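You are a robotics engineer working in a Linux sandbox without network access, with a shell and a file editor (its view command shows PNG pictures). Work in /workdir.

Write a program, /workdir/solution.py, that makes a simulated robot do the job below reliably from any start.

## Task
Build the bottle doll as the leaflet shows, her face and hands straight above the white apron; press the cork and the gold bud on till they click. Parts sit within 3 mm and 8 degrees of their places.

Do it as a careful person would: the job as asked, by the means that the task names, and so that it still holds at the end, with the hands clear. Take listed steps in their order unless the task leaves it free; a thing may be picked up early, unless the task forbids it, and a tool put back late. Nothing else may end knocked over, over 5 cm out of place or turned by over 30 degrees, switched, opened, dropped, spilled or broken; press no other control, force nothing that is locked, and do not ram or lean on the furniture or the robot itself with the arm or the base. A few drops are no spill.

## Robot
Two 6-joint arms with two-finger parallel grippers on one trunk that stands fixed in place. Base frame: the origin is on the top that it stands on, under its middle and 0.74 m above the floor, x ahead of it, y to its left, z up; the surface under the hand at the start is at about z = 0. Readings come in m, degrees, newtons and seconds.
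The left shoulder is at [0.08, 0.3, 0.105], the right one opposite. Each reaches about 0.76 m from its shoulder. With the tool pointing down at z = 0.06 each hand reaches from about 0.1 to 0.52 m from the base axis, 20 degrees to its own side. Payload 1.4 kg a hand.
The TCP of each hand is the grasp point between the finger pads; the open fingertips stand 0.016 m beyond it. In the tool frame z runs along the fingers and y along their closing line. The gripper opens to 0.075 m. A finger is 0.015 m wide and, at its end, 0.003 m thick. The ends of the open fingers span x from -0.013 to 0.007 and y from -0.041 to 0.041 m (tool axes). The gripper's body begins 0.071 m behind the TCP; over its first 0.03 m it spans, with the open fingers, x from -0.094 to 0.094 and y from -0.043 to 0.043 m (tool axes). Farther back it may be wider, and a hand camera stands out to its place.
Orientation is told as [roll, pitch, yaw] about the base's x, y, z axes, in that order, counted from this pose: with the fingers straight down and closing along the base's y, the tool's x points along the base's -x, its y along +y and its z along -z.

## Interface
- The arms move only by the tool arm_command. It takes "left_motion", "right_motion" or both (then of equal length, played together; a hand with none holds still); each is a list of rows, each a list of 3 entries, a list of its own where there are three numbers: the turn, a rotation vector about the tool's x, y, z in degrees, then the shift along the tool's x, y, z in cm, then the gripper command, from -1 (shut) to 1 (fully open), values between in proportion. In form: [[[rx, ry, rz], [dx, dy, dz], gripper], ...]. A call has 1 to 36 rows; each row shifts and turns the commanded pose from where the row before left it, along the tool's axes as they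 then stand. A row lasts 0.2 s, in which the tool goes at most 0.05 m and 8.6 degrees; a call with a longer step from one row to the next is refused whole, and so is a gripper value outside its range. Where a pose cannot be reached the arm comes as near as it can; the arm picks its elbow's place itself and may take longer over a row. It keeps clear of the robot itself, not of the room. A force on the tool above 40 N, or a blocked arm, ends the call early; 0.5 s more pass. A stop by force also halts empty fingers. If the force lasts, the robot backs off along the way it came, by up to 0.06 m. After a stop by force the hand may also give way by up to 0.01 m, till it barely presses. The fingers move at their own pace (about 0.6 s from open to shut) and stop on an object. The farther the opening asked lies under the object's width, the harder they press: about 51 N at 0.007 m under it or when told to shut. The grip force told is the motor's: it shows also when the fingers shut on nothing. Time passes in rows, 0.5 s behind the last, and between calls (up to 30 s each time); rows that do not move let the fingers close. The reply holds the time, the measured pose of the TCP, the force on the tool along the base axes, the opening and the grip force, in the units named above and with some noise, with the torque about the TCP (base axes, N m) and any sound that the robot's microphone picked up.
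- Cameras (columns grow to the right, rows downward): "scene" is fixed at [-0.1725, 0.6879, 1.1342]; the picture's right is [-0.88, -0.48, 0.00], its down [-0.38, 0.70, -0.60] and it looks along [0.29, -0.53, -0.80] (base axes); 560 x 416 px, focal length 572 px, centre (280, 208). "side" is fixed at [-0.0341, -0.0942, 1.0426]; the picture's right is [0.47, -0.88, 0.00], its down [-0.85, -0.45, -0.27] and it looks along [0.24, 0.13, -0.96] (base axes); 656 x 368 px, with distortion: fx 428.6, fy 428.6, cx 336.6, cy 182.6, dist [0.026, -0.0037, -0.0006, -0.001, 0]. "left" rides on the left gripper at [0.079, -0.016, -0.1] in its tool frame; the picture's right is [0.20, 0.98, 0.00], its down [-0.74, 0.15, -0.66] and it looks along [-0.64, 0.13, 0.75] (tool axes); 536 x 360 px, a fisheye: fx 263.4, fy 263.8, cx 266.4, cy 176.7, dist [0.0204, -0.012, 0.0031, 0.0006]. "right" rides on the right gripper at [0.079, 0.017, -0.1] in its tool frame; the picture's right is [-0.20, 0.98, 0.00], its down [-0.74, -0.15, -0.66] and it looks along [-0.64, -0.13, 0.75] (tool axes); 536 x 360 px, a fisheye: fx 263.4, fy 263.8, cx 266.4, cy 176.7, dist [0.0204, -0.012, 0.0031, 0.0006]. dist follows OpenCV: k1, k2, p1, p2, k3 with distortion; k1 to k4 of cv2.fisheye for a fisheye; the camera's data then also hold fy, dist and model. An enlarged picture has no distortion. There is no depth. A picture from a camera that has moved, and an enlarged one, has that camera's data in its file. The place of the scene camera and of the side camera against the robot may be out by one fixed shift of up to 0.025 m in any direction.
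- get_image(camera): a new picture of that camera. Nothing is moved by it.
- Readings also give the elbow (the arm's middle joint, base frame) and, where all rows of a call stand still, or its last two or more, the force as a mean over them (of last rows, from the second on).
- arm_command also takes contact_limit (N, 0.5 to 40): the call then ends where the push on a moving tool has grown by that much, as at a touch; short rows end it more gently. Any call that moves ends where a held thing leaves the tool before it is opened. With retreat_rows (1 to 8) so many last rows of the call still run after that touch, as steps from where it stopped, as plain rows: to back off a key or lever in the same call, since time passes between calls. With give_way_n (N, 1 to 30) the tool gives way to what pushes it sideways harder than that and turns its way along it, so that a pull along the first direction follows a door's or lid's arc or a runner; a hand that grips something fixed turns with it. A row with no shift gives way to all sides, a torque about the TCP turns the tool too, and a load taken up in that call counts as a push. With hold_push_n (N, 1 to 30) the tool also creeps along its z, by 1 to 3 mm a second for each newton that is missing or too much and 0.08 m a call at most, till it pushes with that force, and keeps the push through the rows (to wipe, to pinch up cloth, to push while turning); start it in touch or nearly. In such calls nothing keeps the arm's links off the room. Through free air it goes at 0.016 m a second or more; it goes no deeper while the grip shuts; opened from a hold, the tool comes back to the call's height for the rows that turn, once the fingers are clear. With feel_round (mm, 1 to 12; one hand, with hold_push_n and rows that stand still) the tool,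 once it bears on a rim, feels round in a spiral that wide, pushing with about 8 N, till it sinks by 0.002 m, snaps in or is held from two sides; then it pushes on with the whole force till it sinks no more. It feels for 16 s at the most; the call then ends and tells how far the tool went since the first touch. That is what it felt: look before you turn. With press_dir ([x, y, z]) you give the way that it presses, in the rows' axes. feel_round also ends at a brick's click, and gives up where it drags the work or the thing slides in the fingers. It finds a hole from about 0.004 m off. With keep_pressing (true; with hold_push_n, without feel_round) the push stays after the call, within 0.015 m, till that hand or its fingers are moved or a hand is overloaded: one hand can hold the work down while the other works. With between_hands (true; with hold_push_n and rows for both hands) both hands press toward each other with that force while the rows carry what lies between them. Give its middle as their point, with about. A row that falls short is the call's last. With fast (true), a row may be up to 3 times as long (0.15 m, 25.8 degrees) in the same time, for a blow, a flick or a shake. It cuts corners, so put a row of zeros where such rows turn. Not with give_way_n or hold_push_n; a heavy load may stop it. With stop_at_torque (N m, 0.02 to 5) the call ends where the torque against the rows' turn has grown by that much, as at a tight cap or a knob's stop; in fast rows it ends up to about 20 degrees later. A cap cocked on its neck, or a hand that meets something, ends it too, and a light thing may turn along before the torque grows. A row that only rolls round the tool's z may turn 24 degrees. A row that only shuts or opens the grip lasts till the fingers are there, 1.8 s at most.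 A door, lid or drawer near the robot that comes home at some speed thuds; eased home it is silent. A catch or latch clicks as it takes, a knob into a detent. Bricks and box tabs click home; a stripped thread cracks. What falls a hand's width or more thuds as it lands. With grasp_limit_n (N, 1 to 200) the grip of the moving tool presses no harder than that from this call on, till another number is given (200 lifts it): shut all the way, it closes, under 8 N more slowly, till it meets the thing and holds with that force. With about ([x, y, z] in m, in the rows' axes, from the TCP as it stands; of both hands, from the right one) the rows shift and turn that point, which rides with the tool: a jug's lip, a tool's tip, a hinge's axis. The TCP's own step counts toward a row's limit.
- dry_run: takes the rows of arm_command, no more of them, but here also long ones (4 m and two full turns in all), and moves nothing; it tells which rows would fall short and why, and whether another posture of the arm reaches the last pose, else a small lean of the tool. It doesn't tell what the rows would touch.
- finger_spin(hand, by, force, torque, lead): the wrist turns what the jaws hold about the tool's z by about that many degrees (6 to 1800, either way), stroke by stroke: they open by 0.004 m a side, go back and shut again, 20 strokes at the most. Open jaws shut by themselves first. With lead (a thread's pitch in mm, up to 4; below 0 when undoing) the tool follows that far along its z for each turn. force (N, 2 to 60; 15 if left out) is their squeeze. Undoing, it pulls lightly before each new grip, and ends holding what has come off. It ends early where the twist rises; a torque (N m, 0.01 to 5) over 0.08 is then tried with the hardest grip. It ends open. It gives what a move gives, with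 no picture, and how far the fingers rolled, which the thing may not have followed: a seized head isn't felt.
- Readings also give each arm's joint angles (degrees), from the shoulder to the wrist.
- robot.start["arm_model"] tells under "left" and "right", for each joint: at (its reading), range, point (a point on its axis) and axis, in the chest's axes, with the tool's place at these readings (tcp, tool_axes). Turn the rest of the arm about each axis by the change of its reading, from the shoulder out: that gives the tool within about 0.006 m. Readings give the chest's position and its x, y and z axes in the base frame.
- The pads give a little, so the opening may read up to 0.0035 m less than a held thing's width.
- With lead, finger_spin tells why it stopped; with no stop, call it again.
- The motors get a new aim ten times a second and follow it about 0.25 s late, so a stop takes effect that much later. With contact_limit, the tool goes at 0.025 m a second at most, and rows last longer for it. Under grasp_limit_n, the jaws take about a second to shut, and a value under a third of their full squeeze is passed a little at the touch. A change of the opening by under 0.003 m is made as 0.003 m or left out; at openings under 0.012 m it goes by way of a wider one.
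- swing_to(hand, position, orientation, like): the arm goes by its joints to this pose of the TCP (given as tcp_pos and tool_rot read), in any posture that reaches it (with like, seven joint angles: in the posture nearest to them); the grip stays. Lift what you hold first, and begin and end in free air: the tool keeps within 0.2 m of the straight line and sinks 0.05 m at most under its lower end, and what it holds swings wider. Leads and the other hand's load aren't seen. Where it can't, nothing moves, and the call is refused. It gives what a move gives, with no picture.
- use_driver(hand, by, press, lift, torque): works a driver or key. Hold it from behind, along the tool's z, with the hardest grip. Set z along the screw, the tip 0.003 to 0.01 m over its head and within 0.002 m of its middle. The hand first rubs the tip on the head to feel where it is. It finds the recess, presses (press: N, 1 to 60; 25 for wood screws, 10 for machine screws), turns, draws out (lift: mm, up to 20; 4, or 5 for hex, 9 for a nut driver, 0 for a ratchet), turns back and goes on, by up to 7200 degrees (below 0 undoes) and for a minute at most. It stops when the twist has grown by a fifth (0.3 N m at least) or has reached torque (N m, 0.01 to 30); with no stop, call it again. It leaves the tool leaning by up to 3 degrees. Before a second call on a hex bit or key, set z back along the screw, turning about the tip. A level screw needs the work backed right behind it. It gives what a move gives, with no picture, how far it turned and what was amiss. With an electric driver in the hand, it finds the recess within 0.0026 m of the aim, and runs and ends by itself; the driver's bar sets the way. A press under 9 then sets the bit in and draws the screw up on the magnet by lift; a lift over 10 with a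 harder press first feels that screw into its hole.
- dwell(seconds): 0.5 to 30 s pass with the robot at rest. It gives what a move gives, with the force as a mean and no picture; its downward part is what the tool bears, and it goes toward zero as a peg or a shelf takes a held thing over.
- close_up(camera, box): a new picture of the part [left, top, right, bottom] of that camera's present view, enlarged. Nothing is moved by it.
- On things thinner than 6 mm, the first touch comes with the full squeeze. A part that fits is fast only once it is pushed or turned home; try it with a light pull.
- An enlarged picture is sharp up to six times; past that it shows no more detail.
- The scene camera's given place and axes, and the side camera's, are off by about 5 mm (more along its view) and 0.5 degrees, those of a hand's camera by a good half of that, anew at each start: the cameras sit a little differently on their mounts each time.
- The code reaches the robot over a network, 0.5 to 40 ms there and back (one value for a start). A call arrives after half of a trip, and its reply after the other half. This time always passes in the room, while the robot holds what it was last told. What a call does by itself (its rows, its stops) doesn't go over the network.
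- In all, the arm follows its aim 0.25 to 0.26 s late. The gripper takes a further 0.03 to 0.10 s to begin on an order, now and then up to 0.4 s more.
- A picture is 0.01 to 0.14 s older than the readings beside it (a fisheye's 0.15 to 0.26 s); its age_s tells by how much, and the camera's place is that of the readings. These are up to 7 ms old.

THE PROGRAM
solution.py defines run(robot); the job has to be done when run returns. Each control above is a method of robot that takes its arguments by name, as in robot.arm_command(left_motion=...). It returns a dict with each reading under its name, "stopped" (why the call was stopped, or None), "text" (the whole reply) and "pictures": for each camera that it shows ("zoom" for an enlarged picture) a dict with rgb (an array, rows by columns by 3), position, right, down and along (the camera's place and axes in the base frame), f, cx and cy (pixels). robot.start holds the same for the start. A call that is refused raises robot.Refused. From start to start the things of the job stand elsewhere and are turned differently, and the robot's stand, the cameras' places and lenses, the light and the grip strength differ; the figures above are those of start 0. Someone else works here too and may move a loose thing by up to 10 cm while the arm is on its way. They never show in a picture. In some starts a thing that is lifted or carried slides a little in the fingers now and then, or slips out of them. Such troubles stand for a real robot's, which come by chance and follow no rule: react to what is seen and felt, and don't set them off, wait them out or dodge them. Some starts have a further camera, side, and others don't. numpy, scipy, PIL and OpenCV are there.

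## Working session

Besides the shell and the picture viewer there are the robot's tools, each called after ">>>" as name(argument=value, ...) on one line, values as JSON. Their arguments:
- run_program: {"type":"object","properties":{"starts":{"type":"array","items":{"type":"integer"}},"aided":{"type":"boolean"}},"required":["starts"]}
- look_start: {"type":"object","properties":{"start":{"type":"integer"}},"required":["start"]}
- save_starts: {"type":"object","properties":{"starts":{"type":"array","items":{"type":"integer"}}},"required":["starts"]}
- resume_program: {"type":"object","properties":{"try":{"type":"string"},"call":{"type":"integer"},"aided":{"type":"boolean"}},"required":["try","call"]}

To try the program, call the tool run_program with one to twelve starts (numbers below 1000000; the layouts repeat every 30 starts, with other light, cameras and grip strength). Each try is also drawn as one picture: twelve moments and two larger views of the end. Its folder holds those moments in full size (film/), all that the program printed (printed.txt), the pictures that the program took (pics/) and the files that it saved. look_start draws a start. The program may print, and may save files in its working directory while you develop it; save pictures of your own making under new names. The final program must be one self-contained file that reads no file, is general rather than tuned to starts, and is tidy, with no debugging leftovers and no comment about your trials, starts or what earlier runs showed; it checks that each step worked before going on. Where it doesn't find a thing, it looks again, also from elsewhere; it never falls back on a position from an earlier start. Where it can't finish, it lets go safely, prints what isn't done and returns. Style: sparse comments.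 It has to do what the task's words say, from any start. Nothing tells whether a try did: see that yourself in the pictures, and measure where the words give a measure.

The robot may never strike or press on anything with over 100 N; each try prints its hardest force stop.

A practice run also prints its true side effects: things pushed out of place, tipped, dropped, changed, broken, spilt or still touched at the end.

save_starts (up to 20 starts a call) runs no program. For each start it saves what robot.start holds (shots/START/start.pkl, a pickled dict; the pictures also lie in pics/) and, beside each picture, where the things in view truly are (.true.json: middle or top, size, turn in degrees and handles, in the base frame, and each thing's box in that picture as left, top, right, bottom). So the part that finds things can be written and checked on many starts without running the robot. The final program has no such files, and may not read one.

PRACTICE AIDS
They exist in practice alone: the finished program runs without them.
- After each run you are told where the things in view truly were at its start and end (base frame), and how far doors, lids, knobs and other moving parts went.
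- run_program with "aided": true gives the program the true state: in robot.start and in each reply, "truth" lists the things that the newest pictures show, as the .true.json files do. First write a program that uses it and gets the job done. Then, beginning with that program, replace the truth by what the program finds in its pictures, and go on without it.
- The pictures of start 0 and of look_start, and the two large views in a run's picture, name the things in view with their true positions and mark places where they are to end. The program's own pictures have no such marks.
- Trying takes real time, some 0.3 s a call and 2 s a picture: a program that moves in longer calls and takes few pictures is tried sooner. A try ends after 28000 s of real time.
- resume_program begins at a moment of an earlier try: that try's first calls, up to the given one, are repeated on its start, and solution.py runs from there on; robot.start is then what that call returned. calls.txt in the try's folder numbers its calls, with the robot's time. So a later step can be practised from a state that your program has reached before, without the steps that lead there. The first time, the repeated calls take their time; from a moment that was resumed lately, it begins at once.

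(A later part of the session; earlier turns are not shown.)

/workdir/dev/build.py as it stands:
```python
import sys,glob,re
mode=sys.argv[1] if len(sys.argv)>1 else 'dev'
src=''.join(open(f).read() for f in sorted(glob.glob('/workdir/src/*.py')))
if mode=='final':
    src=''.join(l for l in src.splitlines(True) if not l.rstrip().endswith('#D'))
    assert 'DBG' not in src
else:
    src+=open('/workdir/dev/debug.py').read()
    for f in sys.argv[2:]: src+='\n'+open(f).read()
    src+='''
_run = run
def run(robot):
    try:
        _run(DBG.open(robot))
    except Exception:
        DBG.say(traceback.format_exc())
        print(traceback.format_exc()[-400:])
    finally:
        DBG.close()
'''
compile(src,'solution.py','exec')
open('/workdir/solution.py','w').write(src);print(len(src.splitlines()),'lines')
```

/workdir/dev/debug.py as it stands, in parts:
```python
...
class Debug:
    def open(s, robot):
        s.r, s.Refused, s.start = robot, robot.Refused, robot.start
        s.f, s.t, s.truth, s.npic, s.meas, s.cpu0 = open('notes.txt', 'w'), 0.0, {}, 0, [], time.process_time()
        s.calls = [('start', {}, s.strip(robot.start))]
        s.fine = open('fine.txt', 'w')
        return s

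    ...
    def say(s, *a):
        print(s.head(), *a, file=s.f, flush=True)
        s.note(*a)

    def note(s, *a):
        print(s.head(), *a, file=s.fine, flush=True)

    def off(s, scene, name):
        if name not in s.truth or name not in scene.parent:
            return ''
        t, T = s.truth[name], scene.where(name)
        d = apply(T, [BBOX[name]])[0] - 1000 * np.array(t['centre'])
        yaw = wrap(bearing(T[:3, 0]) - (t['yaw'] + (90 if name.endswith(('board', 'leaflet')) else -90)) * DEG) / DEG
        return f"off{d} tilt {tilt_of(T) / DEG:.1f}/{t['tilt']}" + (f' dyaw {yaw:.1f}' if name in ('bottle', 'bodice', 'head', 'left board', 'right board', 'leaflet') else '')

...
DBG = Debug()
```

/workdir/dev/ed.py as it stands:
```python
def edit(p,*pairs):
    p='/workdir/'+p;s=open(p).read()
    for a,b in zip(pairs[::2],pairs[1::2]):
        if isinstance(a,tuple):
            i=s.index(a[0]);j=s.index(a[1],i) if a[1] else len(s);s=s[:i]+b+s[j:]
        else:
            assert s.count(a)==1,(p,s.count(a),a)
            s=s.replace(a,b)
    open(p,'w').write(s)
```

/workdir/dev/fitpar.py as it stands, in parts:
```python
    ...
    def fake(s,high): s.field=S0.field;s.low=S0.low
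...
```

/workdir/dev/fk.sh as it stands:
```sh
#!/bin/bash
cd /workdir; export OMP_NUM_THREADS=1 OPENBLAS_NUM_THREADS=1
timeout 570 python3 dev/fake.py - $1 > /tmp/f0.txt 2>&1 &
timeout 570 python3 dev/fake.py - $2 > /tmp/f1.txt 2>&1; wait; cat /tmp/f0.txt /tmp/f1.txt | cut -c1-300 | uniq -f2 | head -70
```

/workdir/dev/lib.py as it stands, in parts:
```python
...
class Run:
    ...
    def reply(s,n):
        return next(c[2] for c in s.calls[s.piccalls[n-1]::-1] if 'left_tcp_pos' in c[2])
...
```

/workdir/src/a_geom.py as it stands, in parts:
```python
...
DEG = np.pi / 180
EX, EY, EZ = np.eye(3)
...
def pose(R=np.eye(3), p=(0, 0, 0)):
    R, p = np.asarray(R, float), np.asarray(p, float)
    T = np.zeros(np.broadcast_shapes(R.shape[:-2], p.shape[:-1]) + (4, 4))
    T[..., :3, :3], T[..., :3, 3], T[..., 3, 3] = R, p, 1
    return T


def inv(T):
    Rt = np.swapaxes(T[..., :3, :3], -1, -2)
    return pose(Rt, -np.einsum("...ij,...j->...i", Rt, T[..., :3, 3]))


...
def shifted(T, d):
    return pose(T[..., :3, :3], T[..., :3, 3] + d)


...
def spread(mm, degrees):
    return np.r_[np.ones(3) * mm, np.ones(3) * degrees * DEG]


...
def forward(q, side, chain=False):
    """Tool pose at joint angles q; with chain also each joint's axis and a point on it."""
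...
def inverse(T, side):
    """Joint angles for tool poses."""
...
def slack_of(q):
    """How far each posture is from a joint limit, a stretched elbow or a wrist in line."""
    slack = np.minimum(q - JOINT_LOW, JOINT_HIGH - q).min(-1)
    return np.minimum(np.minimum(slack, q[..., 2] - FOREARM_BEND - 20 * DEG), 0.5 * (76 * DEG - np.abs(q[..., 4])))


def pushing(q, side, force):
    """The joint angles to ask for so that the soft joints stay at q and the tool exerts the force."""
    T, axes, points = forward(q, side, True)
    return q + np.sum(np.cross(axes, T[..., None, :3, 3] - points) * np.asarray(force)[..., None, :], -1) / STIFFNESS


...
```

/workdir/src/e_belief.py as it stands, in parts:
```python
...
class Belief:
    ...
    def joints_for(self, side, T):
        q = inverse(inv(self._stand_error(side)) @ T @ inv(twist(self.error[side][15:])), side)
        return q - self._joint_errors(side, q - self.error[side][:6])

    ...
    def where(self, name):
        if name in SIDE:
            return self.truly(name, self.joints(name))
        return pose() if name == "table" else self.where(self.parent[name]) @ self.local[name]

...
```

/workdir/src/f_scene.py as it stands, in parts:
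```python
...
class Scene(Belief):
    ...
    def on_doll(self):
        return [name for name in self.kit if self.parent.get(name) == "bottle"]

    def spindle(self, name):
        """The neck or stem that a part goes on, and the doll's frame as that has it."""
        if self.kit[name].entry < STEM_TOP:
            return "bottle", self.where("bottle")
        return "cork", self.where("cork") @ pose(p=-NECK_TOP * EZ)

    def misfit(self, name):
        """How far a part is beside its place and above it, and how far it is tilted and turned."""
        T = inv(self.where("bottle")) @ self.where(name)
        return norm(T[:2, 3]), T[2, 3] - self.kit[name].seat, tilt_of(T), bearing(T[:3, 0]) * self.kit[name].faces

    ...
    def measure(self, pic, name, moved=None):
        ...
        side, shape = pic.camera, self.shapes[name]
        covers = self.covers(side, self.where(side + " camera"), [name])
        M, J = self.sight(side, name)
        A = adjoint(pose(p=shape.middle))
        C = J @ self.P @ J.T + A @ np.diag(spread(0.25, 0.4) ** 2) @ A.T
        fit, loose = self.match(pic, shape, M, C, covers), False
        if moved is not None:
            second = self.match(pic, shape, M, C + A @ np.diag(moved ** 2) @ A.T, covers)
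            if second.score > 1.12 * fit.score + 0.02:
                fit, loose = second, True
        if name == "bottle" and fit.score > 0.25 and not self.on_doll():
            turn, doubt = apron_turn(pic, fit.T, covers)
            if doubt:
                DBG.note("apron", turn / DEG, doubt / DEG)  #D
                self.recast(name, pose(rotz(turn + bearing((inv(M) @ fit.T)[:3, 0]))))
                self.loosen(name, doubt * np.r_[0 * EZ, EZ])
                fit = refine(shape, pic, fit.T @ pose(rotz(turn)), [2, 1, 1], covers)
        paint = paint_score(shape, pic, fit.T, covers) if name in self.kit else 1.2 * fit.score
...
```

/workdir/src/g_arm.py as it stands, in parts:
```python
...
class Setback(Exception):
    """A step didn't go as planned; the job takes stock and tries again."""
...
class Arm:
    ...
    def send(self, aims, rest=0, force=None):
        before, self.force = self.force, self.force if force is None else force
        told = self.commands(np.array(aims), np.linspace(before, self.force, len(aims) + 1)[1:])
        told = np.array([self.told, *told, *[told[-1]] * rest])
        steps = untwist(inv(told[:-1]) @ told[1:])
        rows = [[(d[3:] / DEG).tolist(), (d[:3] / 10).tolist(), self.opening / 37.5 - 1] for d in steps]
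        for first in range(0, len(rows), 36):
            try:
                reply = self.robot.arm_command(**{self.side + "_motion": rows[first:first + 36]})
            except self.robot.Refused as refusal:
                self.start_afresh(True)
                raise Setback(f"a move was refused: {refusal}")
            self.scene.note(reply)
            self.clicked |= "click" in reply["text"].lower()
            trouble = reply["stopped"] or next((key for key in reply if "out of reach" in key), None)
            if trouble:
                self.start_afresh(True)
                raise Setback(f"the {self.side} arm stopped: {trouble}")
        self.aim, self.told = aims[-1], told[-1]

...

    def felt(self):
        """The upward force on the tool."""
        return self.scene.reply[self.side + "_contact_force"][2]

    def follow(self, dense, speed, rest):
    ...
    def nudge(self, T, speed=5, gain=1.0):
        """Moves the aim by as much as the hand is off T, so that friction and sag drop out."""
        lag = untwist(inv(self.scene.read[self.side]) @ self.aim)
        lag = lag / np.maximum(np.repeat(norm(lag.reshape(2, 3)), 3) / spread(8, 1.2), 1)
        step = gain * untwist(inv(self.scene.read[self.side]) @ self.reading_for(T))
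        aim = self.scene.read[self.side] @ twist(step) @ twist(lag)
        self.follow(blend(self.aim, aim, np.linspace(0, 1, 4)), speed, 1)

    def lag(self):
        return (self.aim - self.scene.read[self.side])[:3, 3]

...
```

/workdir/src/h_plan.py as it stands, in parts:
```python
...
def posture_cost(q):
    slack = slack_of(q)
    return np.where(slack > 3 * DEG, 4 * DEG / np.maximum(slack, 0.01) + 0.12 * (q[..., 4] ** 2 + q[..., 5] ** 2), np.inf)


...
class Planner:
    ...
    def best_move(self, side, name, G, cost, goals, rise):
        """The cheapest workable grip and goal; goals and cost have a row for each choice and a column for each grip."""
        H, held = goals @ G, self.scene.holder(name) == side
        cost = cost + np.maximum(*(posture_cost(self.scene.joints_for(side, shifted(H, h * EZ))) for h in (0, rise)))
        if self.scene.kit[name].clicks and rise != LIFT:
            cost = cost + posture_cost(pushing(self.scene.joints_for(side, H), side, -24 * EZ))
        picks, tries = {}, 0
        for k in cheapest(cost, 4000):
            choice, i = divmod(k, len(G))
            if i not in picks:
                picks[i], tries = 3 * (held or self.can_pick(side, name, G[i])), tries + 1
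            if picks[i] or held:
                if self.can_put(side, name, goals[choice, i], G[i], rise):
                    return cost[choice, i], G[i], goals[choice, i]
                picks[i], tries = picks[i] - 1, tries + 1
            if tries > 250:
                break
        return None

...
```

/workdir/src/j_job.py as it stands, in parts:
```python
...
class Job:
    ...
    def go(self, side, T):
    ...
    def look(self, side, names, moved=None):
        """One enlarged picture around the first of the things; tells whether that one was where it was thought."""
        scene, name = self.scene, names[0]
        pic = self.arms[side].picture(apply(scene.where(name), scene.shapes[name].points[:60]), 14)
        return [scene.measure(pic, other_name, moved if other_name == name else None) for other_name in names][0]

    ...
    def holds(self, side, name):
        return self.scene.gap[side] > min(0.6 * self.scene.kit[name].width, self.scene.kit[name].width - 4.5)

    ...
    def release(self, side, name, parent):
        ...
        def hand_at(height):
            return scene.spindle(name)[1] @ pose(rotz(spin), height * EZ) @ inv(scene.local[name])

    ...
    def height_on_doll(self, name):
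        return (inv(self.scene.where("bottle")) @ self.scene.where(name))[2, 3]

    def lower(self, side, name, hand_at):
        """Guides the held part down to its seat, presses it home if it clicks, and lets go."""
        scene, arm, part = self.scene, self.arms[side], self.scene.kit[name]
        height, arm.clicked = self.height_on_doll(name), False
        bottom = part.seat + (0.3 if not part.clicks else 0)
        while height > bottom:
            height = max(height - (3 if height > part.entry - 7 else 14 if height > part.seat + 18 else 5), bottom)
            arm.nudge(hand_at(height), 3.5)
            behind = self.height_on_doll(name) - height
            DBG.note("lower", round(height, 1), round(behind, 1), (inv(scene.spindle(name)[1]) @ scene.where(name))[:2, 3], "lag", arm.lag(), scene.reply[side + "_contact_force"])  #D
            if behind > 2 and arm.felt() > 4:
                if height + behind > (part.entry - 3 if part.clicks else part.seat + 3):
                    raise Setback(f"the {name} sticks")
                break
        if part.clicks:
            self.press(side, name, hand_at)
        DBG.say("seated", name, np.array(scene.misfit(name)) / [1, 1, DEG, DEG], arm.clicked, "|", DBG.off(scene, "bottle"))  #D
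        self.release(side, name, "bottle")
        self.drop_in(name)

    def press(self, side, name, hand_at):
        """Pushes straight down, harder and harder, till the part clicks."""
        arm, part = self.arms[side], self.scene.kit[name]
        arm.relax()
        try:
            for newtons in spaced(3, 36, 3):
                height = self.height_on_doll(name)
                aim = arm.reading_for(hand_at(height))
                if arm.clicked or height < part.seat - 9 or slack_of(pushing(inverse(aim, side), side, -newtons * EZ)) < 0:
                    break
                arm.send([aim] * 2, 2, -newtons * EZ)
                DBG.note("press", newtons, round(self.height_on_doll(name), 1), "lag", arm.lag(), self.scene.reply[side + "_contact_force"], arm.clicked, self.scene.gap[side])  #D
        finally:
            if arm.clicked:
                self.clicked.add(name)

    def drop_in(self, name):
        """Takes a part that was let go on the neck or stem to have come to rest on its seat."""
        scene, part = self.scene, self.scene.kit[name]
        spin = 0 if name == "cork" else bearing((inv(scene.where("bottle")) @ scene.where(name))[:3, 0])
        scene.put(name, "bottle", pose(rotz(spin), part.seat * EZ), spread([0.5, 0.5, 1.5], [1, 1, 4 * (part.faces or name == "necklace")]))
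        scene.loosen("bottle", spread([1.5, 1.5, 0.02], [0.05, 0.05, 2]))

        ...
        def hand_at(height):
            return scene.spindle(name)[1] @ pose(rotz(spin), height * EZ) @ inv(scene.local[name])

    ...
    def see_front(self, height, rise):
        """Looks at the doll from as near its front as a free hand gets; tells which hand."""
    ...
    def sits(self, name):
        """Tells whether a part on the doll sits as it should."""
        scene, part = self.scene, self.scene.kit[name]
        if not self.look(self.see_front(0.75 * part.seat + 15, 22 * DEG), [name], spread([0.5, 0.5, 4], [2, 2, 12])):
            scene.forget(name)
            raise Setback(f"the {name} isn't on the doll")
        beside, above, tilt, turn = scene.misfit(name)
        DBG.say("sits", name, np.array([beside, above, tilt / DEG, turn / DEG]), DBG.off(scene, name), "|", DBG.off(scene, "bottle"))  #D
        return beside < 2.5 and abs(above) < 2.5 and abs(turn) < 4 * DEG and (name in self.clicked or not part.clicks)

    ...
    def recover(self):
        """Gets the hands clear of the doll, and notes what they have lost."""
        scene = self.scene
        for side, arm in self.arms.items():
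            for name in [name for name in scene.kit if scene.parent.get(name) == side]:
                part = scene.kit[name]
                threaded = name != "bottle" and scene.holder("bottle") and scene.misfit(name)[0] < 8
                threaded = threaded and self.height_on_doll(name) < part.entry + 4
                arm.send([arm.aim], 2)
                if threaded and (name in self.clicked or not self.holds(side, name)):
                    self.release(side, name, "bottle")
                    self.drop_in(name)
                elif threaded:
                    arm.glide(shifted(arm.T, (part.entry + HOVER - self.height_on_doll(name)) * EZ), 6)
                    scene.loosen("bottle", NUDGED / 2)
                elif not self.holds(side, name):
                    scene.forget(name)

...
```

```bash
cd /workdir && cat dev/trace.py; grep -n "def pushing" -A14 src/a_geom.py; python3 - <<'E'
exec(open('/workdir/dev/lib.py').read())
r=Run('runs/012_start29')
def rd(x,s): return pose(rpy(np.array(x[s+'_tool_rot'])*DEG) if 'rpy' in globals() else np.eye(3),1000*np.array(x[s+'_tcp_pos']))
import inspect
print([k for k in globals() if 'read' in k.lower() or 'rot' in k.lower()])
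E
grep -n "def note" -A14 src/e_belief.py
```

```text
exec(open('/workdir/dev/lib.py').read())
def trace(d,side,a,b):
    r=Run(d);aim=read_pose(r.start,side)
    for i,c in enumerate(r.calls):
        rows=c[1].get(side+'_motion')
        if rows:
            for w,dd,g in rows: aim=aim@twist(np.r_[np.array(dd)*10,np.array(w)*DEG])
            T=read_pose(c[2],side)
            if a<=i<=b: print(i,len(rows),'aim',aim[:3,3],'lag',(aim-T)[:3,3],rotvec(aim[:3,:3]@T[:3,:3].T)/DEG,'q',inverse(aim,side)/DEG,'dq',(inverse(aim,side)-inverse(T,side))/DEG,c[2][side+'_contact_force'],[k for k in c[2] if 'reach' in k])
np.set_printoptions(precision=1,linewidth=250)
if __name__=='__main__' and len(sys.argv)>1: trace(sys.argv[1],sys.argv[2],int(sys.argv[3]),int(sys.argv[4]))
175:def pushing(q, side, force):
176-    """The joint angles to ask for so that the soft joints stay at q and the tool exerts the force."""
177-    T, axes, points = forward(q, side, True)
178-    return q + np.sum(np.cross(axes, T[..., None, :3, 3] - points) * np.asarray(force)[..., None, :], -1) / STIFFNESS
179-
180-
181-def read_pose(reply, side):
182-    R = Rotation.from_euler("xyz", reply[side + "_tool_rot"], degrees=True).as_matrix() @ DOWN
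183-    return pose(R, 1000 * np.array(reply[side + "_tcp_pos"]))
184-
185-
186-# ---------------------------------------------------------------- cameras
187-
188-class Picture:
189-    """One picture with its lens; told is the camera pose that came with it."""
['Rotation', 'rot', 'rotvec', 'rotz', 'spread', 'tool_rot', 'read_pose', 'ARM_SPREAD']
72:    def note(self, reply):
73-        self.reply = reply
74-        for side in SIDE:
75-            before, now = self.read[side], read_pose(reply, side)
76-            turn = inverse(now, side)[0] - inverse(before, side)[0]
77-            self.play[side] = np.clip(self.play[side] + turn, -BASE_PLAY, BASE_PLAY)
78-            step = untwist(inv(before) @ now)
79-            kept = np.exp(-norm(step[:3]) / 200 - norm(step[3:]) / (50 * DEG))
80-            i = np.arange(len(self.P))[self.at[side]][-6:]
81-            self.P[i] *= kept
82-            self.P[:, i] *= kept
83-            self.P[i, i] += (1 - kept ** 2) * WANDER ** 2
84-            self.error[side][-6:] *= kept
85-            self.read[side], self.gap[side] = now, 1000 * reply[side + "_finger_gap"]
86-
```

```bash
cd /workdir && for r in "285 287" "356 357" "616 618"; do python3 dev/trace.py runs/012_start29 left $r; done; python3 dev/trace.py runs/012_start29 right 421 423; ls runs; ls dev
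```

```text
285 4 aim [256.5  59.9  85.5] lag [-39.1  47.3 -68.8] [15.2 12.8 -0. ] q [-51.2  -4.9 119.4  39.7   0.1   3.3] dq [ 0.1  4.1  3.9 11.8 -0.4 -0.2] [-0.8, 0.7, 15.5] []
286 4 aim [247.   71.6  73.3] lag [-47.8  58.8 -75.8] [18.  14.9  0. ] q [-51.2  -4.1 120.6  41.7   0.    3.2] dq [ 0.1  4.6  4.5 14.3 -0.4 -0.2] [2.1, -2.3, 16.3] []
287 4 aim [236.6  84.1  58.7] lag [-57.7  69.8 -84.7] [21.1 17.4 -0.1] q [-51.2  -3.3 122.6  43.    0.    3.2] dq [ 0.   5.6  5.1 16.7 -0.4 -0.1] [0.7, -1.5, 19.7] []
356 4 aim [249.7  69.3  75.3] lag [-46.4  56.9 -73.9] [17.4 14.5  0.3] q [-50.4  -2.2 118.1  43.8  -1.2   3.8] dq [ 0.1  4.6  4.7 13.3  0.  -0.2] [0.5, -0.6, 16.9] []
357 4 aim [240.1  80.9  63.5] lag [-55.1  67.4 -81.3] [20.3 16.8  0.3] q [-50.4  -1.4 119.5  45.5  -1.2   3.7] dq [ 0.1  5.5  5.2 15.6  0.  -0.2] [0.1, 0.0, 19.4] []
616 4 aim [263.3  54.   88. ] lag [-33.1  39.8 -63.7] [13.3 11.2  0.1] q [-50.6  -9.5 125.3  30.7  -0.5   3.1] dq [ 0.   3.4  2.9 11.1 -0.1 -0.2] [-0.7, -1.3, 11.8] []
617 4 aim [253.   65.9  73.5] lag [-42.6  52.3 -75. ] [16.2 13.7  0.2] q [-50.7  -8.7 126.5  33.1  -0.5   3.1] dq [ 0.2  3.7  4.1 13.3 -0.3 -0.3] [0.2, 2.1, 15.8] []
618 4 aim [242.   78.7  58.6] lag [-58.1  68.5 -96. ] [21.6 18.3 -0.1] q [-50.7  -7.8 128.   35.1  -0.5   3.1] dq [-0.   5.3  4.8 18.2 -0.5 -0.2] [-1.1, 1.7, 3.9] []
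421 4 aim [253.7 -41.9  87.4] lag [-37.  -49.7 -71.6] [-16.1  11.5  -0.6] q [ 52.3  -2.4 116.7  39.7   1.5   0.3] dq [ 0.3  3.8  4.6 11.3 -1.1  0.2] [-1.3, -1.5, 14.4] []
422 4 aim [244.7 -53.9  75.4] lag [-45.2 -61.1 -79.8] [-18.7  13.7  -0.6] q [ 52.3  -1.6 117.8  42.    1.4   0.2] dq [ 0.1  4.3  5.5 13.4 -0.9  0.2] [0.2, -0.5, 17.6] []
423 4 aim [235.  -66.7  61.9] lag [-53.8 -73.3 -89.8] [-22.1  16.2  -0.7] q [ 52.3  -0.7 119.4  43.6   1.3   0.2] dq [ 0.1  5.4  6.1 15.9 -1.   0.3] [0.2, 0.1, 19.5] []
003_start0
004_start10
005_start10
005_start12
006_start10
006_start24
006_start8
007_start14
007_start2
007_start27
008_start1
008_start13
008_start16
008_start19
008_start2
008_start20
008_start24
008_start27
008_start3
008_start6
008_start7
008_start8
010_start12
010_start29
011_start14
012_start12
012_start29
boxfit.py
build.py
campose.py
cover.py
debug.py
e1.py
e2.py
e3.py
e4.py
ed.py
errmodel.py
exp.py
fake.py
fitfingers.py
fitfingers2.py
fitpar.py
fitpar2.py
fk.sh
initviews.py
kin0.py
lib.py
lib0.py
log0.py
models.py
par.json
show.py
trace.py
tsurvey.py
views.pkl
x1.py
x2.py
```

```bash
cd /workdir && python3 - <<'E'
exec(open('/workdir/dev/ed.py').read())
edit('src/g_arm.py', """            self.clicked |= "click" in reply["text"].lower()
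""", """            self.clicked |= any(sound in str(reply.get("heard")) for sound in ("click", "snap"))
""", '''    def felt(self):
        """The upward force on the tool."""
        return self.scene.reply[self.side + "_contact_force"][2]
''', '''    def bear_down(self, newtons):
        """Pushes straight down from where the tool has got to."""
        self.send([self.scene.read[self.side]] * 2, 2, -newtons * EZ)

    def can_bear(self, newtons):
        return slack_of(pushing(inverse(self.scene.read[self.side], self.side), self.side, -newtons * EZ)) > 0
''')
edit('src/h_plan.py', """            cost = cost + posture_cost(pushing(self.scene.joints_for(side, H), side, -24 * EZ))
""", """            q = self.scene.joints_for(side, H)
            pushed = pushing(q, side, -24 * EZ)
            cost = cost + posture_cost(pushed) + 5 * np.abs(pushed - q).max(-1)
""")
edit('src/f_scene.py', """            if second.score > 1.12 * fit.score + 0.02:
""", """            sunk = name in self.on_doll() and self.misfit(name)[1] + (inv(M) @ second.T)[2, 3] < -2
            if second.score > 1.12 * fit.score + 0.02 and not sunk:
""")
edit('src/j_job.py', ("""    def lower(self, side, name, hand_at):""", """    def drop_in(self, name):"""), '''    def lower(self, side, name, hand_at):
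        """Guides the held part down to its seat, presses it home if it clicks, and lets go."""
        scene, arm, part = self.scene, self.arms[side], self.scene.kit[name]
        height, arm.clicked = self.height_on_doll(name), False
        bottom = part.entry - 4 if part.clicks else part.seat + 0.3
        while height > bottom:
            height = max(height - (3 if height > part.entry - 7 else 10 if height > part.seat + 14 else 4), bottom)
            arm.nudge(hand_at(height), 3.5)
            behind = self.height_on_doll(name) - height
            DBG.note("lower", round(height, 1), round(behind, 1), (inv(scene.spindle(name)[1]) @ scene.where(name))[:2, 3], "lag", arm.lag(), scene.reply[side + "_contact_force"])  #D
            if behind > 2 and arm.lag()[2] < -4.2:
                if height + behind > (part.entry - 2 if part.clicks else part.seat + 3):
                    raise Setback(f"the {name} sticks")
                break
        if part.clicks:
            self.press(side, name)
        DBG.say("seated", name, np.array(scene.misfit(name)) / [1, 1, DEG, DEG], arm.clicked, "|", DBG.off(scene, "bottle"))  #D
        self.release(side, name, "bottle")
        self.drop_in(name)

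    def press(self, side, name):
        """Pushes harder and harder till the part clicks, then eases off."""
        arm, newtons = self.arms[side], 0.0
        try:
            while not arm.clicked and newtons < 33 and arm.can_bear(newtons + 3) and self.scene.misfit(name)[1] > -14:
                newtons += 1.5 if newtons < 3 else 3
                arm.bear_down(newtons)
                DBG.note("press", newtons, np.array(self.scene.misfit(name)) / [1, 1, DEG, DEG], "lag", arm.lag(), self.scene.reply[side + "_contact_force"], arm.clicked, self.scene.gap[side])  #D
            for less in np.arange(newtons - 6, 0, -6):
                arm.bear_down(less)
        finally:
            if arm.clicked:
                self.clicked.add(name)

''', """spread([0.5, 0.5, 1.5], [1, 1, 4 * (part.faces""", """spread([0.5, 0.5, 0.7], [1, 1, 4 * (part.faces""",
"""        if not self.look(self.see_front(0.75 * part.seat + 15, 22 * DEG), [name], spread([0.5, 0.5, 4], [2, 2, 12])):
""", """        height = max(0.75 * part.seat + 15, part.seat + part.shape.V[:, 2].max() - 70)
        if not self.look(self.see_front(height, 22 * DEG), [name], spread([0.5, 0.5, 4], [2, 2, 12])):
""", """                if threaded and (name in self.clicked or not self.holds(side, name)):
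""", """                if threaded and (part.clicks and self.height_on_doll(name) < part.entry - 5 or not self.holds(side, name)):
""")
E
dev/fk.sh 12 29; python3 dev/build.py dev
```

```text
   16 SLACK [-50.1  15.1  73.2  89.6  -0.9   0.1]
   16 SLACK [-50.1  15.4  71.9  90.6  -0.9   0.1]
   16 SLACK [-50.   15.6  70.8  91.4  -0.9   0.1]
   16 SLACK [-50.   15.7  70.3  91.9  -0.9   0.1]
   16 SLACK [-50.   15.9  69.2  92.7  -0.9   0.1]
   16 SLACK [-50.   16.5  67.   94.5  -0.9   0.2]
   16 SLACK [-49.9  17.2  64.   96.7  -0.9   0.2]
   16 SLACK [-49.9  17.9  61.5  98.6  -0.9   0.2]
   16 SLACK [-49.9  18.3  60.1  99.5  -0.9   0.2]
   16 SLACK [-46.9  16.9  61.3  98.4  -1.4   1. ]
   16 SLACK [-41.   14.3  63.8  96.1  -2.4   2.5]
   16 SLACK [-33.4  11.   66.8  93.2  -3.6   4.5]
   16 SLACK [-25.9   7.7  69.9  90.3  -4.7   6.4]
   21 SLACK [-50.1  15.   74.   89.8  -0.8  -0.3]
   21 SLACK [-50.1  15.5  71.4  91.9  -0.8  -0.2]
   21 SLACK [-50.   16.   69.2  93.6  -0.8  -0.2]
   21 SLACK [-50.   16.3  68.1  94.5  -0.8  -0.2]
   21 SLACK [-47.   15.   69.   93.6  -1.2   0.6]
   21 SLACK [-41.   12.5  70.7  91.7  -2.2   2.2]
   21 SLACK [-33.4   9.4  73.   89.3  -3.4   4.2]
   26 SLACK [-50.1  15.   74.   89.8  -0.8  -0.3]
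   26 SLACK [-50.1  15.5  71.4  91.9  -0.8  -0.2]
   26 SLACK [-50.   16.   69.2  93.6  -0.8  -0.2]
   26 SLACK [-50.   16.3  68.1  94.5  -0.8  -0.2]
   26 SLACK [-47.   15.   69.   93.6  -1.2   0.6]
   26 SLACK [-41.   12.5  70.7  91.7  -2.2   2.2]
   26 SLACK [-33.4   9.4  73.   89.3  -3.4   4.2]
   31 SLACK [-50.1  15.   74.   89.8  -0.8  -0.3]
   31 SLACK [-50.1  15.5  71.4  91.9  -0.8  -0.2]
   31 SLACK [-50.   16.   69.2  93.6  -0.8  -0.2]
   31 SLACK [-50.   16.3  68.1  94.5  -0.8  -0.2]
   31 SLACK [-47.   15.   69.   93.6  -1.2   0.6]
   31 SLACK [-41.   12.5  70.7  91.7  -2.2   2.2]
   31 SLACK [-33.4   9.4  73.   89.3  -3.4   4.2]
   35 SLACK [-50.1  15.   74.   89.8  -0.8  -0.3]
   35 SLACK [-50.1  15.5  71.4  91.9  -0.8  -0.2]
   35 SLACK [-50.   16.   69.2  93.6  -0.8  -0.2]
   35 SLACK [-50.   16.3  68.1  94.5  -0.8  -0.2]
   36 SLACK [-47.   15.   69.   93.6  -1.2   0.6]
   36 SLACK [-41.   12.5  70.7  91.7  -2.2   2.2]
   36 SLACK [-33.4   9.4  73.   89.3  -3.4   4.2]
   41 SLACK [-50.1  15.   74.   89.8  -0.8  -0.3]
   41 SLACK [-50.1  15.5  71.4  91.9  -0.8  -0.2]
   41 SLACK [-50.   16.   69.2  93.6  -0.8  -0.2]
   41 SLACK [-50.   16.3  68.1  94.5  -0.8  -0.2]
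   41 SLACK [-47.   15.   69.   93.6  -1.2   0.6]
   41 SLACK [-41.   12.5  70.7  91.7  -2.2   2.2]
   41 SLACK [-33.4   9.4  73.   89.3  -3.4   4.2]
   45 SLACK [-50.1  15.   74.   89.8  -0.8  -0.3]
   45 SLACK [-50.1  15.5  71.4  91.9  -0.8  -0.2]
   45 SLACK [-50.   16.   69.2  93.6  -0.8  -0.2]
   45 SLACK [-50.   16.3  68.1  94.5  -0.8  -0.2]
   46 SLACK [-47.   15.   69.   93.6  -1.2   0.6]
   46 SLACK [-41.   12.5  70.7  91.7  -2.2   2.2]
   46 SLACK [-33.4   9.4  73.   89.3  -3.4   4.2]
   50 SLACK [-50.1  15.   74.   89.8  -0.8  -0.3]
   50 SLACK [-50.1  15.5  71.4  91.9  -0.8  -0.2]
   50 SLACK [-50.   16.   69.2  93.6  -0.8  -0.2]
   50 SLACK [-50.   16.3  68.1  94.5  -0.8  -0.2]
   50 SLACK [-47.   15.   69.   93.6  -1.2   0.6]
   50 SLACK [-41.   12.5  70.7  91.7  -2.2   2.2]
   50 SLACK [-33.4   9.4  73.   89.3  -3.4   4.2]
   55 SLACK [-50.1  15.   74.   89.8  -0.8  -0.3]
   55 SLACK [-50.1  15.5  71.4  91.9  -0.8  -0.2]
   55 SLACK [-50.   16.   69.2  93.6  -0.8  -0.2]
   55 SLACK [-50.   16.3  68.1  94.5  -0.8  -0.2]
   55 SLACK [-47.   15.   69.   93.6  -1.2   0.6]
   55 SLACK [-41.   12.5  70.7  91.7  -2.2   2.2]
   55 SLACK [-33.4   9.4  73.   89.3  -3.4   4.2]
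   60 SLACK [-50.1  15.   74.   89.8  -0.8  -0.3]
2358 lines
```

```bash
cd /workdir && cat dev/fake.py
```

```text
# kinematic dry run of the job with perfect sight
exec(open('/workdir/dev/lib.py').read())
np.set_printoptions(precision=1)
_kit=make_kit();make_kit=lambda:_kit
class Fake:
    class Refused(Exception): pass
    def __init__(s,start):
        s.start=start;s.T={k:read_pose(start,k) for k in SIDE};s.gap={k:75. for k in SIDE};s.t=0;s.n=0;s.job=None
    def arm_command(s,**k):
        (key,rows),=k.items();side=key[:-7];s.n+=1
        for w,d,g in rows:
            assert norm(w)<=8.6 and norm(d)<=5,(w,d)
            s.T[side]=s.T[side]@twist(np.r_[np.array(d)*10,np.array(w)*DEG]);s.t+=.2
            if slack_of(inverse(s.T[side],side))<-1*DEG: DBG.say('SLACK',inverse(s.T[side],side)/DEG)
        s.gap[side]=(g+1)*37.5;a=s.job.arms[side];Tr=dict(s.T)
        if a.force.any():
            q=q0=inverse(s.T[side],side)
            for _ in range(30): q=q+.5*(q0-pushing(q,side,a.force))
            Tr[side]=forward(q,side)
        sc=s.job.scene;s.t+=.5
        for n,p in sc.kit.items():
            if sc.holder(n) and g==-1 and hand_shape(int(p.width-4)).distance(apply(inv(sc.where(side))@sc.where(n),p.shape.points)).min()<0: s.gap[side]=p.width
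        r={'stopped':None,'text':'click','t':s.t}
        for k in SIDE: r.update({k+'_tcp_pos':Tr[k][:3,3]/1000,k+'_tool_rot':Rotation.from_matrix(Tr[k][:3,:3]@DOWN).as_euler('xyz',True),k+'_finger_gap':s.gap[k]/1000,k+'_contact_force':[0,0,0]})
        return r
class D3(Quiet):
    def say(s,*a):
        if VERB or a[0] in('SETBACK','GIVE UP','SLACK'): print('  ',f'{time.time()-T0:.0f}',*a,flush=True)
        if a[0]=='plan': LOG.append(f'{a[1][:5]} {a[3]}')
        if a[0]=='set down': LOG.append('sd')
        if len(LOG)>26 or LOG[-12:].count('sd')>3: raise GiveUp('loop')
        if a[0]=='aligned' and not a[3]: LOG.append('UNWATCHED')
DBG=D3();VERB=len(sys.argv)>3
def truth_of(n):
    out={}
    for f in glob.glob(f'shots/{n}/pics/*.true.json'): out.update({TRUE[t['name']]:t for t in json.load(open(f))['things'] if t['name'] in TRUE})
    return out
class J(Job):
    def begin(s):
        for side,a in s.arms.items(): a.glide(pose(tool_rot(0,10*DEG),np.r_[a.T[:2,3]-[15,0],185]));s.park(side)
    def take_stock(s):
        rng=np.random.default_rng(N);sc=s.scene
        for n,t in sorted(truth_of(N).items(),key=lambda x:x[0] in sc.kit):
            R=rotz((t['yaw']+(-90 if n in sc.kit else 90))*DEG);c=1000*np.array(t['centre']);p=c-R@BBOX[n]
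            if n not in sc.kit: p[2]=0
            elif 3<t['tilt']<177:
                best=None
                for a in rng.uniform(0,6.28,72):
                    Q=rot(t['tilt']*DEG*(rotz(a)@EX))@R;T=pose(Q,c-Q@BBOX[n]);X=apply(T,sc.shapes[n].points);T=shifted(T,(18*(c[2]>30)-X[:,2].min())*EZ)
                    sc.floor=-50;d=sc.above_ground(apply(T,sc.shapes[n].points)).min();d=abs(d)
                    if best is None or d<best[0]: best=d,T
                R,p=best[1][:3,:3],best[1][:3,3]
            else: p[2]=18 if n=='cork' or t['foot_top_z'][0]>.01 else 0
            sc.put(n,'table',pose(R,p),spread(.1,.1))
        sc.floor=72
        for n in sc.kit:
            c=sc.centre(n);c[2]=sc.support(c[None])[0]
            if not s.face(n,c): LOG.append('NOVIEW '+n)
    def look(s,*a): return True
    def line_up(s,*a): pass
    def find(s,n): raise GiveUp(n)
    def ground(s,n):
        sc=s.scene;T=sc.where(n)
        if tilt_of(T)<(40 if sc.kit[n].flips else 22)*DEG: sc.put(n,'table',pose(swing(T[:3,2],EZ)@T[:3,:3],np.r_[T[:2,3],sc.support(T[None,:3,3])[0]]),spread(.1,.1))
        LOG.append(f't{tilt_of(T)/DEG:.0f}')
for N in (range(int(sys.argv[1]),int(sys.argv[2])) if sys.argv[1]!='-' else eval(sys.argv[2]+',')):
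    T0=time.time();LOG=[];r=Fake(pickle.load(open(f'shots/{N}/start.pkl','rb')));j=J(r.start and r);r.job=j
    try: j.build()
    except (GiveUp,Setback) as e: LOG.append('FAIL '+str(e))
    print(N,f'{time.time()-T0:.0f}s {r.t:.0f}s {r.n}',j.scene.where('bottle')[:2,3],', '.join(LOG),flush=True)
```

```bash
cd /workdir && python3 - <<'E'
exec(open('/workdir/dev/ed.py').read())
edit('dev/fake.py', """            Tr[side]=forward(q,side)
""", """            Tr[side]=forward(q,side)
            if a.force[2]<-1:
                n=[n for n in s.job.scene.kit if s.job.scene.parent.get(n)==side][0];Tr[side]=shifted(s.job.scene.read[side],-s.job.scene.misfit(n)[1]*EZ)
                if a.force[2]==-18: LOG.append(f'lean{np.arccos(-Tr[side][2,2])/DEG:.0f} dq{np.abs(q0-q).max()/DEG:.0f}')
""", """r={'stopped':None,'text':'click','t':s.t}""", """r={'stopped':None,'text':'','heard':'snap' if a.force[2]<-16 else None,'t':s.t}""")
E
dev/fk.sh 12 29 | head -20
```

```text
12 21s 491s 311 [300.  10.] t0, sd, sash 1.05, bodic 1.15, neckl 1.43, cork 1.85, lean23 dq5, head 0.78, pad 1.69, large 0.8, small 0.93, bud 2.87, lean38 dq12
29 24s 487s 312 [300.  10.] t0, sd, sash 1.1, bodic 1.21, neckl 1.44, cork 1.86, lean23 dq5, head 1.26, pad 1.7, large 0.74, small 0.83, bud 2.84, lean38 dq12
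```

```bash
cd /workdir && python3 dev/build.py dev
```

```text
2358 lines
```

>>> run_program(starts=[12,29,14], aided=true)

```text
start 12: the program ran to its end; ended at 718 s after 466 calls; force stops 0; side effects: none; picture: runs/013_start12/film.png
truly, at the start (base frame, m): dress bottle middle [0.385, 0.005, 0.065], turned 11.0 degrees; yarn sash middle [0.278, 0.327, 0.023], turned 100.0 degrees; bodice middle [0.309, 0.244, 0.032], turned -55.0 degrees; pearl necklace middle [0.372, 0.343, 0.023], turned 100.0 degrees; doll head middle [0.305, -0.188, 0.036], turned -116.0 degrees; yarn pad middle [0.227, -0.195, 0.022], turned 71.0 degrees; large water pot middle [0.348, -0.354, 0.032], turned -133.0 degrees; small water pot middle [0.348, -0.088, 0.011], turned 39.0 degrees; long-stemmed cork middle [0.422, 0.261, 0.066], turned 100.0 degrees; gold bud middle [0.311, -0.265, 0.029], turned 111.0 degrees; bodice board middle [0.35, 0.294, 0.009], turned -80.0 degrees; bead board middle [0.315, -0.264, 0.014], turned -69.0 degrees; doll leaflet middle [0.602, 0.05, 0.133], turned -90.0 degrees; yellow t-shirt middle [0.533, 0.619, 0.032], its own corners (two of the hem, then the upper outer ends) [[0.454, 0.615, 0.001], [0.526, 0.623, 0.001], [0.582, 0.521, 0.001], [0.478, 0.696, 0.001]], the middle of its top edge [0.617, 0.596, 0.005], 21% lying open
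truly, at the end (base frame, m): dress bottle middle [0.31, 0.0, 0.065], turned -51.0 degrees; yarn sash middle [0.31, 0.0, 0.085], turned 65.0 degrees; bodice middle [0.307, -0.003, 0.105], turned -48.0 degrees; pearl necklace middle [0.31, -0.001, 0.123], turned 46.0 degrees; doll head middle [0.306, 0.005, 0.154], turned 37.0 degrees; yarn pad middle [0.227, -0.195, 0.022], turned 71.0 degrees; large water pot middle [0.348, -0.354, 0.032], turned -133.0 degrees; small water pot middle [0.348, -0.088, 0.011], turned 39.0 degrees; long-stemmed cork middle [0.31, 0.0, 0.178], turned 26.0 degrees; gold bud middle [0.311, -0.265, 0.029], turned 111.0 degrees; bead board middle [0.315, -0.264, 0.014], turned -69.0 degrees; bodice board middle [0.35, 0.294, 0.009], turned -80.0 degrees; yellow t-shirt middle [0.533, 0.619, 0.032], its own corners (two of the hem, then the upper outer ends) [[0.454, 0.615, 0.001], [0.526, 0.623, 0.001], [0.582, 0.521, 0.001], [0.478, 0.696, 0.001]], the middle of its top edge [0.617, 0.596, 0.005], 21% lying open
Stopped: debug. Not done: pad, large pot, small pot, bud

start 29: the program ran to its end; ended at 846 s after 553 calls; force stops 0; side effects: doll pot small is still touched; picture: runs/013_start29/film.png
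truly, at the start (base frame, m): dress bottle middle [0.387, 0.047, 0.065], turned -96.0 degrees; yarn sash middle [0.254, 0.38, 0.023], turned 97.0 degrees; bodice middle [0.279, 0.296, 0.032], turned -58.0 degrees; pearl necklace middle [0.348, 0.391, 0.023], turned 97.0 degrees; doll head middle [0.309, -0.097, 0.036], turned 38.0 degrees; yarn pad middle [0.212, -0.194, 0.022], turned 166.0 degrees; large water pot middle [0.436, -0.215, 0.032], turned -128.0 degrees; small water pot middle [0.416, -0.3, 0.029], turned 73.0 degrees; long-stemmed cork middle [0.393, 0.306, 0.066], turned 97.0 degrees; gold bud middle [0.317, -0.188, 0.029], turned 75.0 degrees; bodice board middle [0.323, 0.343, 0.009], turned -83.0 degrees; bead board middle [0.322, -0.189, 0.014], turned -105.0 degrees; doll leaflet middle [0.603, 0.142, 0.133], turned -94.0 degrees; yellow t-shirt middle [0.533, 0.669, 0.032], its own corners (two of the hem, then the upper outer ends) [[0.454, 0.665, 0.001], [0.526, 0.673, 0.001], [0.582, 0.571, 0.001], [0.478, 0.746, 0.001]], the middle of its top edge [0.617, 0.646, 0.005], 21% lying open
truly, at the end (base frame, m): dress bottle middle [0.296, 0.012, 0.065], turned -50.0 degrees; yarn sash middle [0.297, 0.012, 0.085], turned 0.0 degrees; bodice middle [0.293, 0.009, 0.105], turned -50.0 degrees; pearl necklace middle [0.297, 0.012, 0.123], turned 31.0 degrees; doll head middle [0.302, 0.016, 0.154], turned -49.0 degrees; yarn pad middle [0.297, 0.013, 0.176], turned -139.0 degrees; large water pot middle [0.297, 0.013, 0.194], turned -89.0 degrees; small water pot middle [0.414, -0.299, 0.055], turned 72.0 degrees; long-stemmed cork middle [0.297, 0.012, 0.178], turned 70.0 degrees; gold bud middle [0.317, -0.188, 0.029], turned 75.0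 degrees; bead board middle [0.322, -0.189, 0.014], turned -105.0 degrees; bodice board middle [0.323, 0.343, 0.009], turned -83.0 degrees; doll leaflet middle [0.603, 0.142, 0.133], turned -94.0 degrees
Stopped: debug. Not done: small pot, bud

start 14: the program ran to its end; ended at 615 s after 366 calls; force stops 0; side effects: none; picture: runs/013_start14/film.png
truly, at the start (base frame, m): dress bottle middle [0.311, 0.071, 0.065], turned 132.0 degrees; yarn sash middle [0.305, 0.387, 0.023], turned 101.0 degrees; bodice middle [0.337, 0.304, 0.032], turned -54.0 degrees; pearl necklace middle [0.398, 0.405, 0.023], turned 101.0 degrees; doll head middle [0.5, -0.095, 0.036], turned -4.0 degrees; yarn pad middle [0.472, -0.2, 0.022], turned 58.0 degrees; large water pot middle [0.478, -0.267, 0.032], turned 125.0 degrees; small water pot middle [0.373, -0.144, 0.029], turned -6.0 degrees; long-stemmed cork middle [0.45, 0.323, 0.066], turned 101.0 degrees; gold bud middle [0.39, -0.182, 0.029], turned 84.0 degrees; bodice board middle [0.377, 0.355, 0.009], turned -79.0 degrees; bead board middle [0.395, -0.182, 0.014], turned -96.0 degrees; doll leaflet middle [0.654, 0.069, 0.133], turned -94.0 degrees; yellow t-shirt middle [0.583, 0.669, 0.032], its own corners (two of the hem, then the upper outer ends) [[0.504, 0.665, 0.001], [0.576, 0.673, 0.001], [0.632, 0.571, 0.001], [0.528, 0.746, 0.001]], the middle of its top edge [0.667, 0.646, 0.005], 21% lying open
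truly, at the end (base frame, m): dress bottle middle [0.296, 0.01, 0.065], turned -51.0 degrees; yarn sash middle [0.296, 0.01, 0.085], turned 35.0 degrees; bodice middle [0.293, 0.007, 0.105], turned -51.0 degrees; pearl necklace middle [0.297, 0.01, 0.123], turned 30.0 degrees; doll head middle [0.5, -0.095, 0.036], turned -4.0 degrees; yarn pad middle [0.472, -0.2, 0.022], turned 58.0 degrees; large water pot middle [0.478, -0.267, 0.032], turned 125.0 degrees; small water pot middle [0.373, -0.144, 0.029], turned -6.0 degrees; long-stemmed cork middle [0.296, 0.009, 0.178], turned 39.0 degrees; gold bud middle [0.39, -0.182, 0.029], turned 84.0 degrees; bead board middle [0.395, -0.182, 0.014], turned -96.0 degrees; bodice board middle [0.377, 0.355, 0.009], turned -79.0 degrees; doll leaflet middle [0.654, 0.069, 0.133], turned -94.0 degrees
Stopped: the head can't be found. Not done: head, pad, large pot, small pot, bud
```

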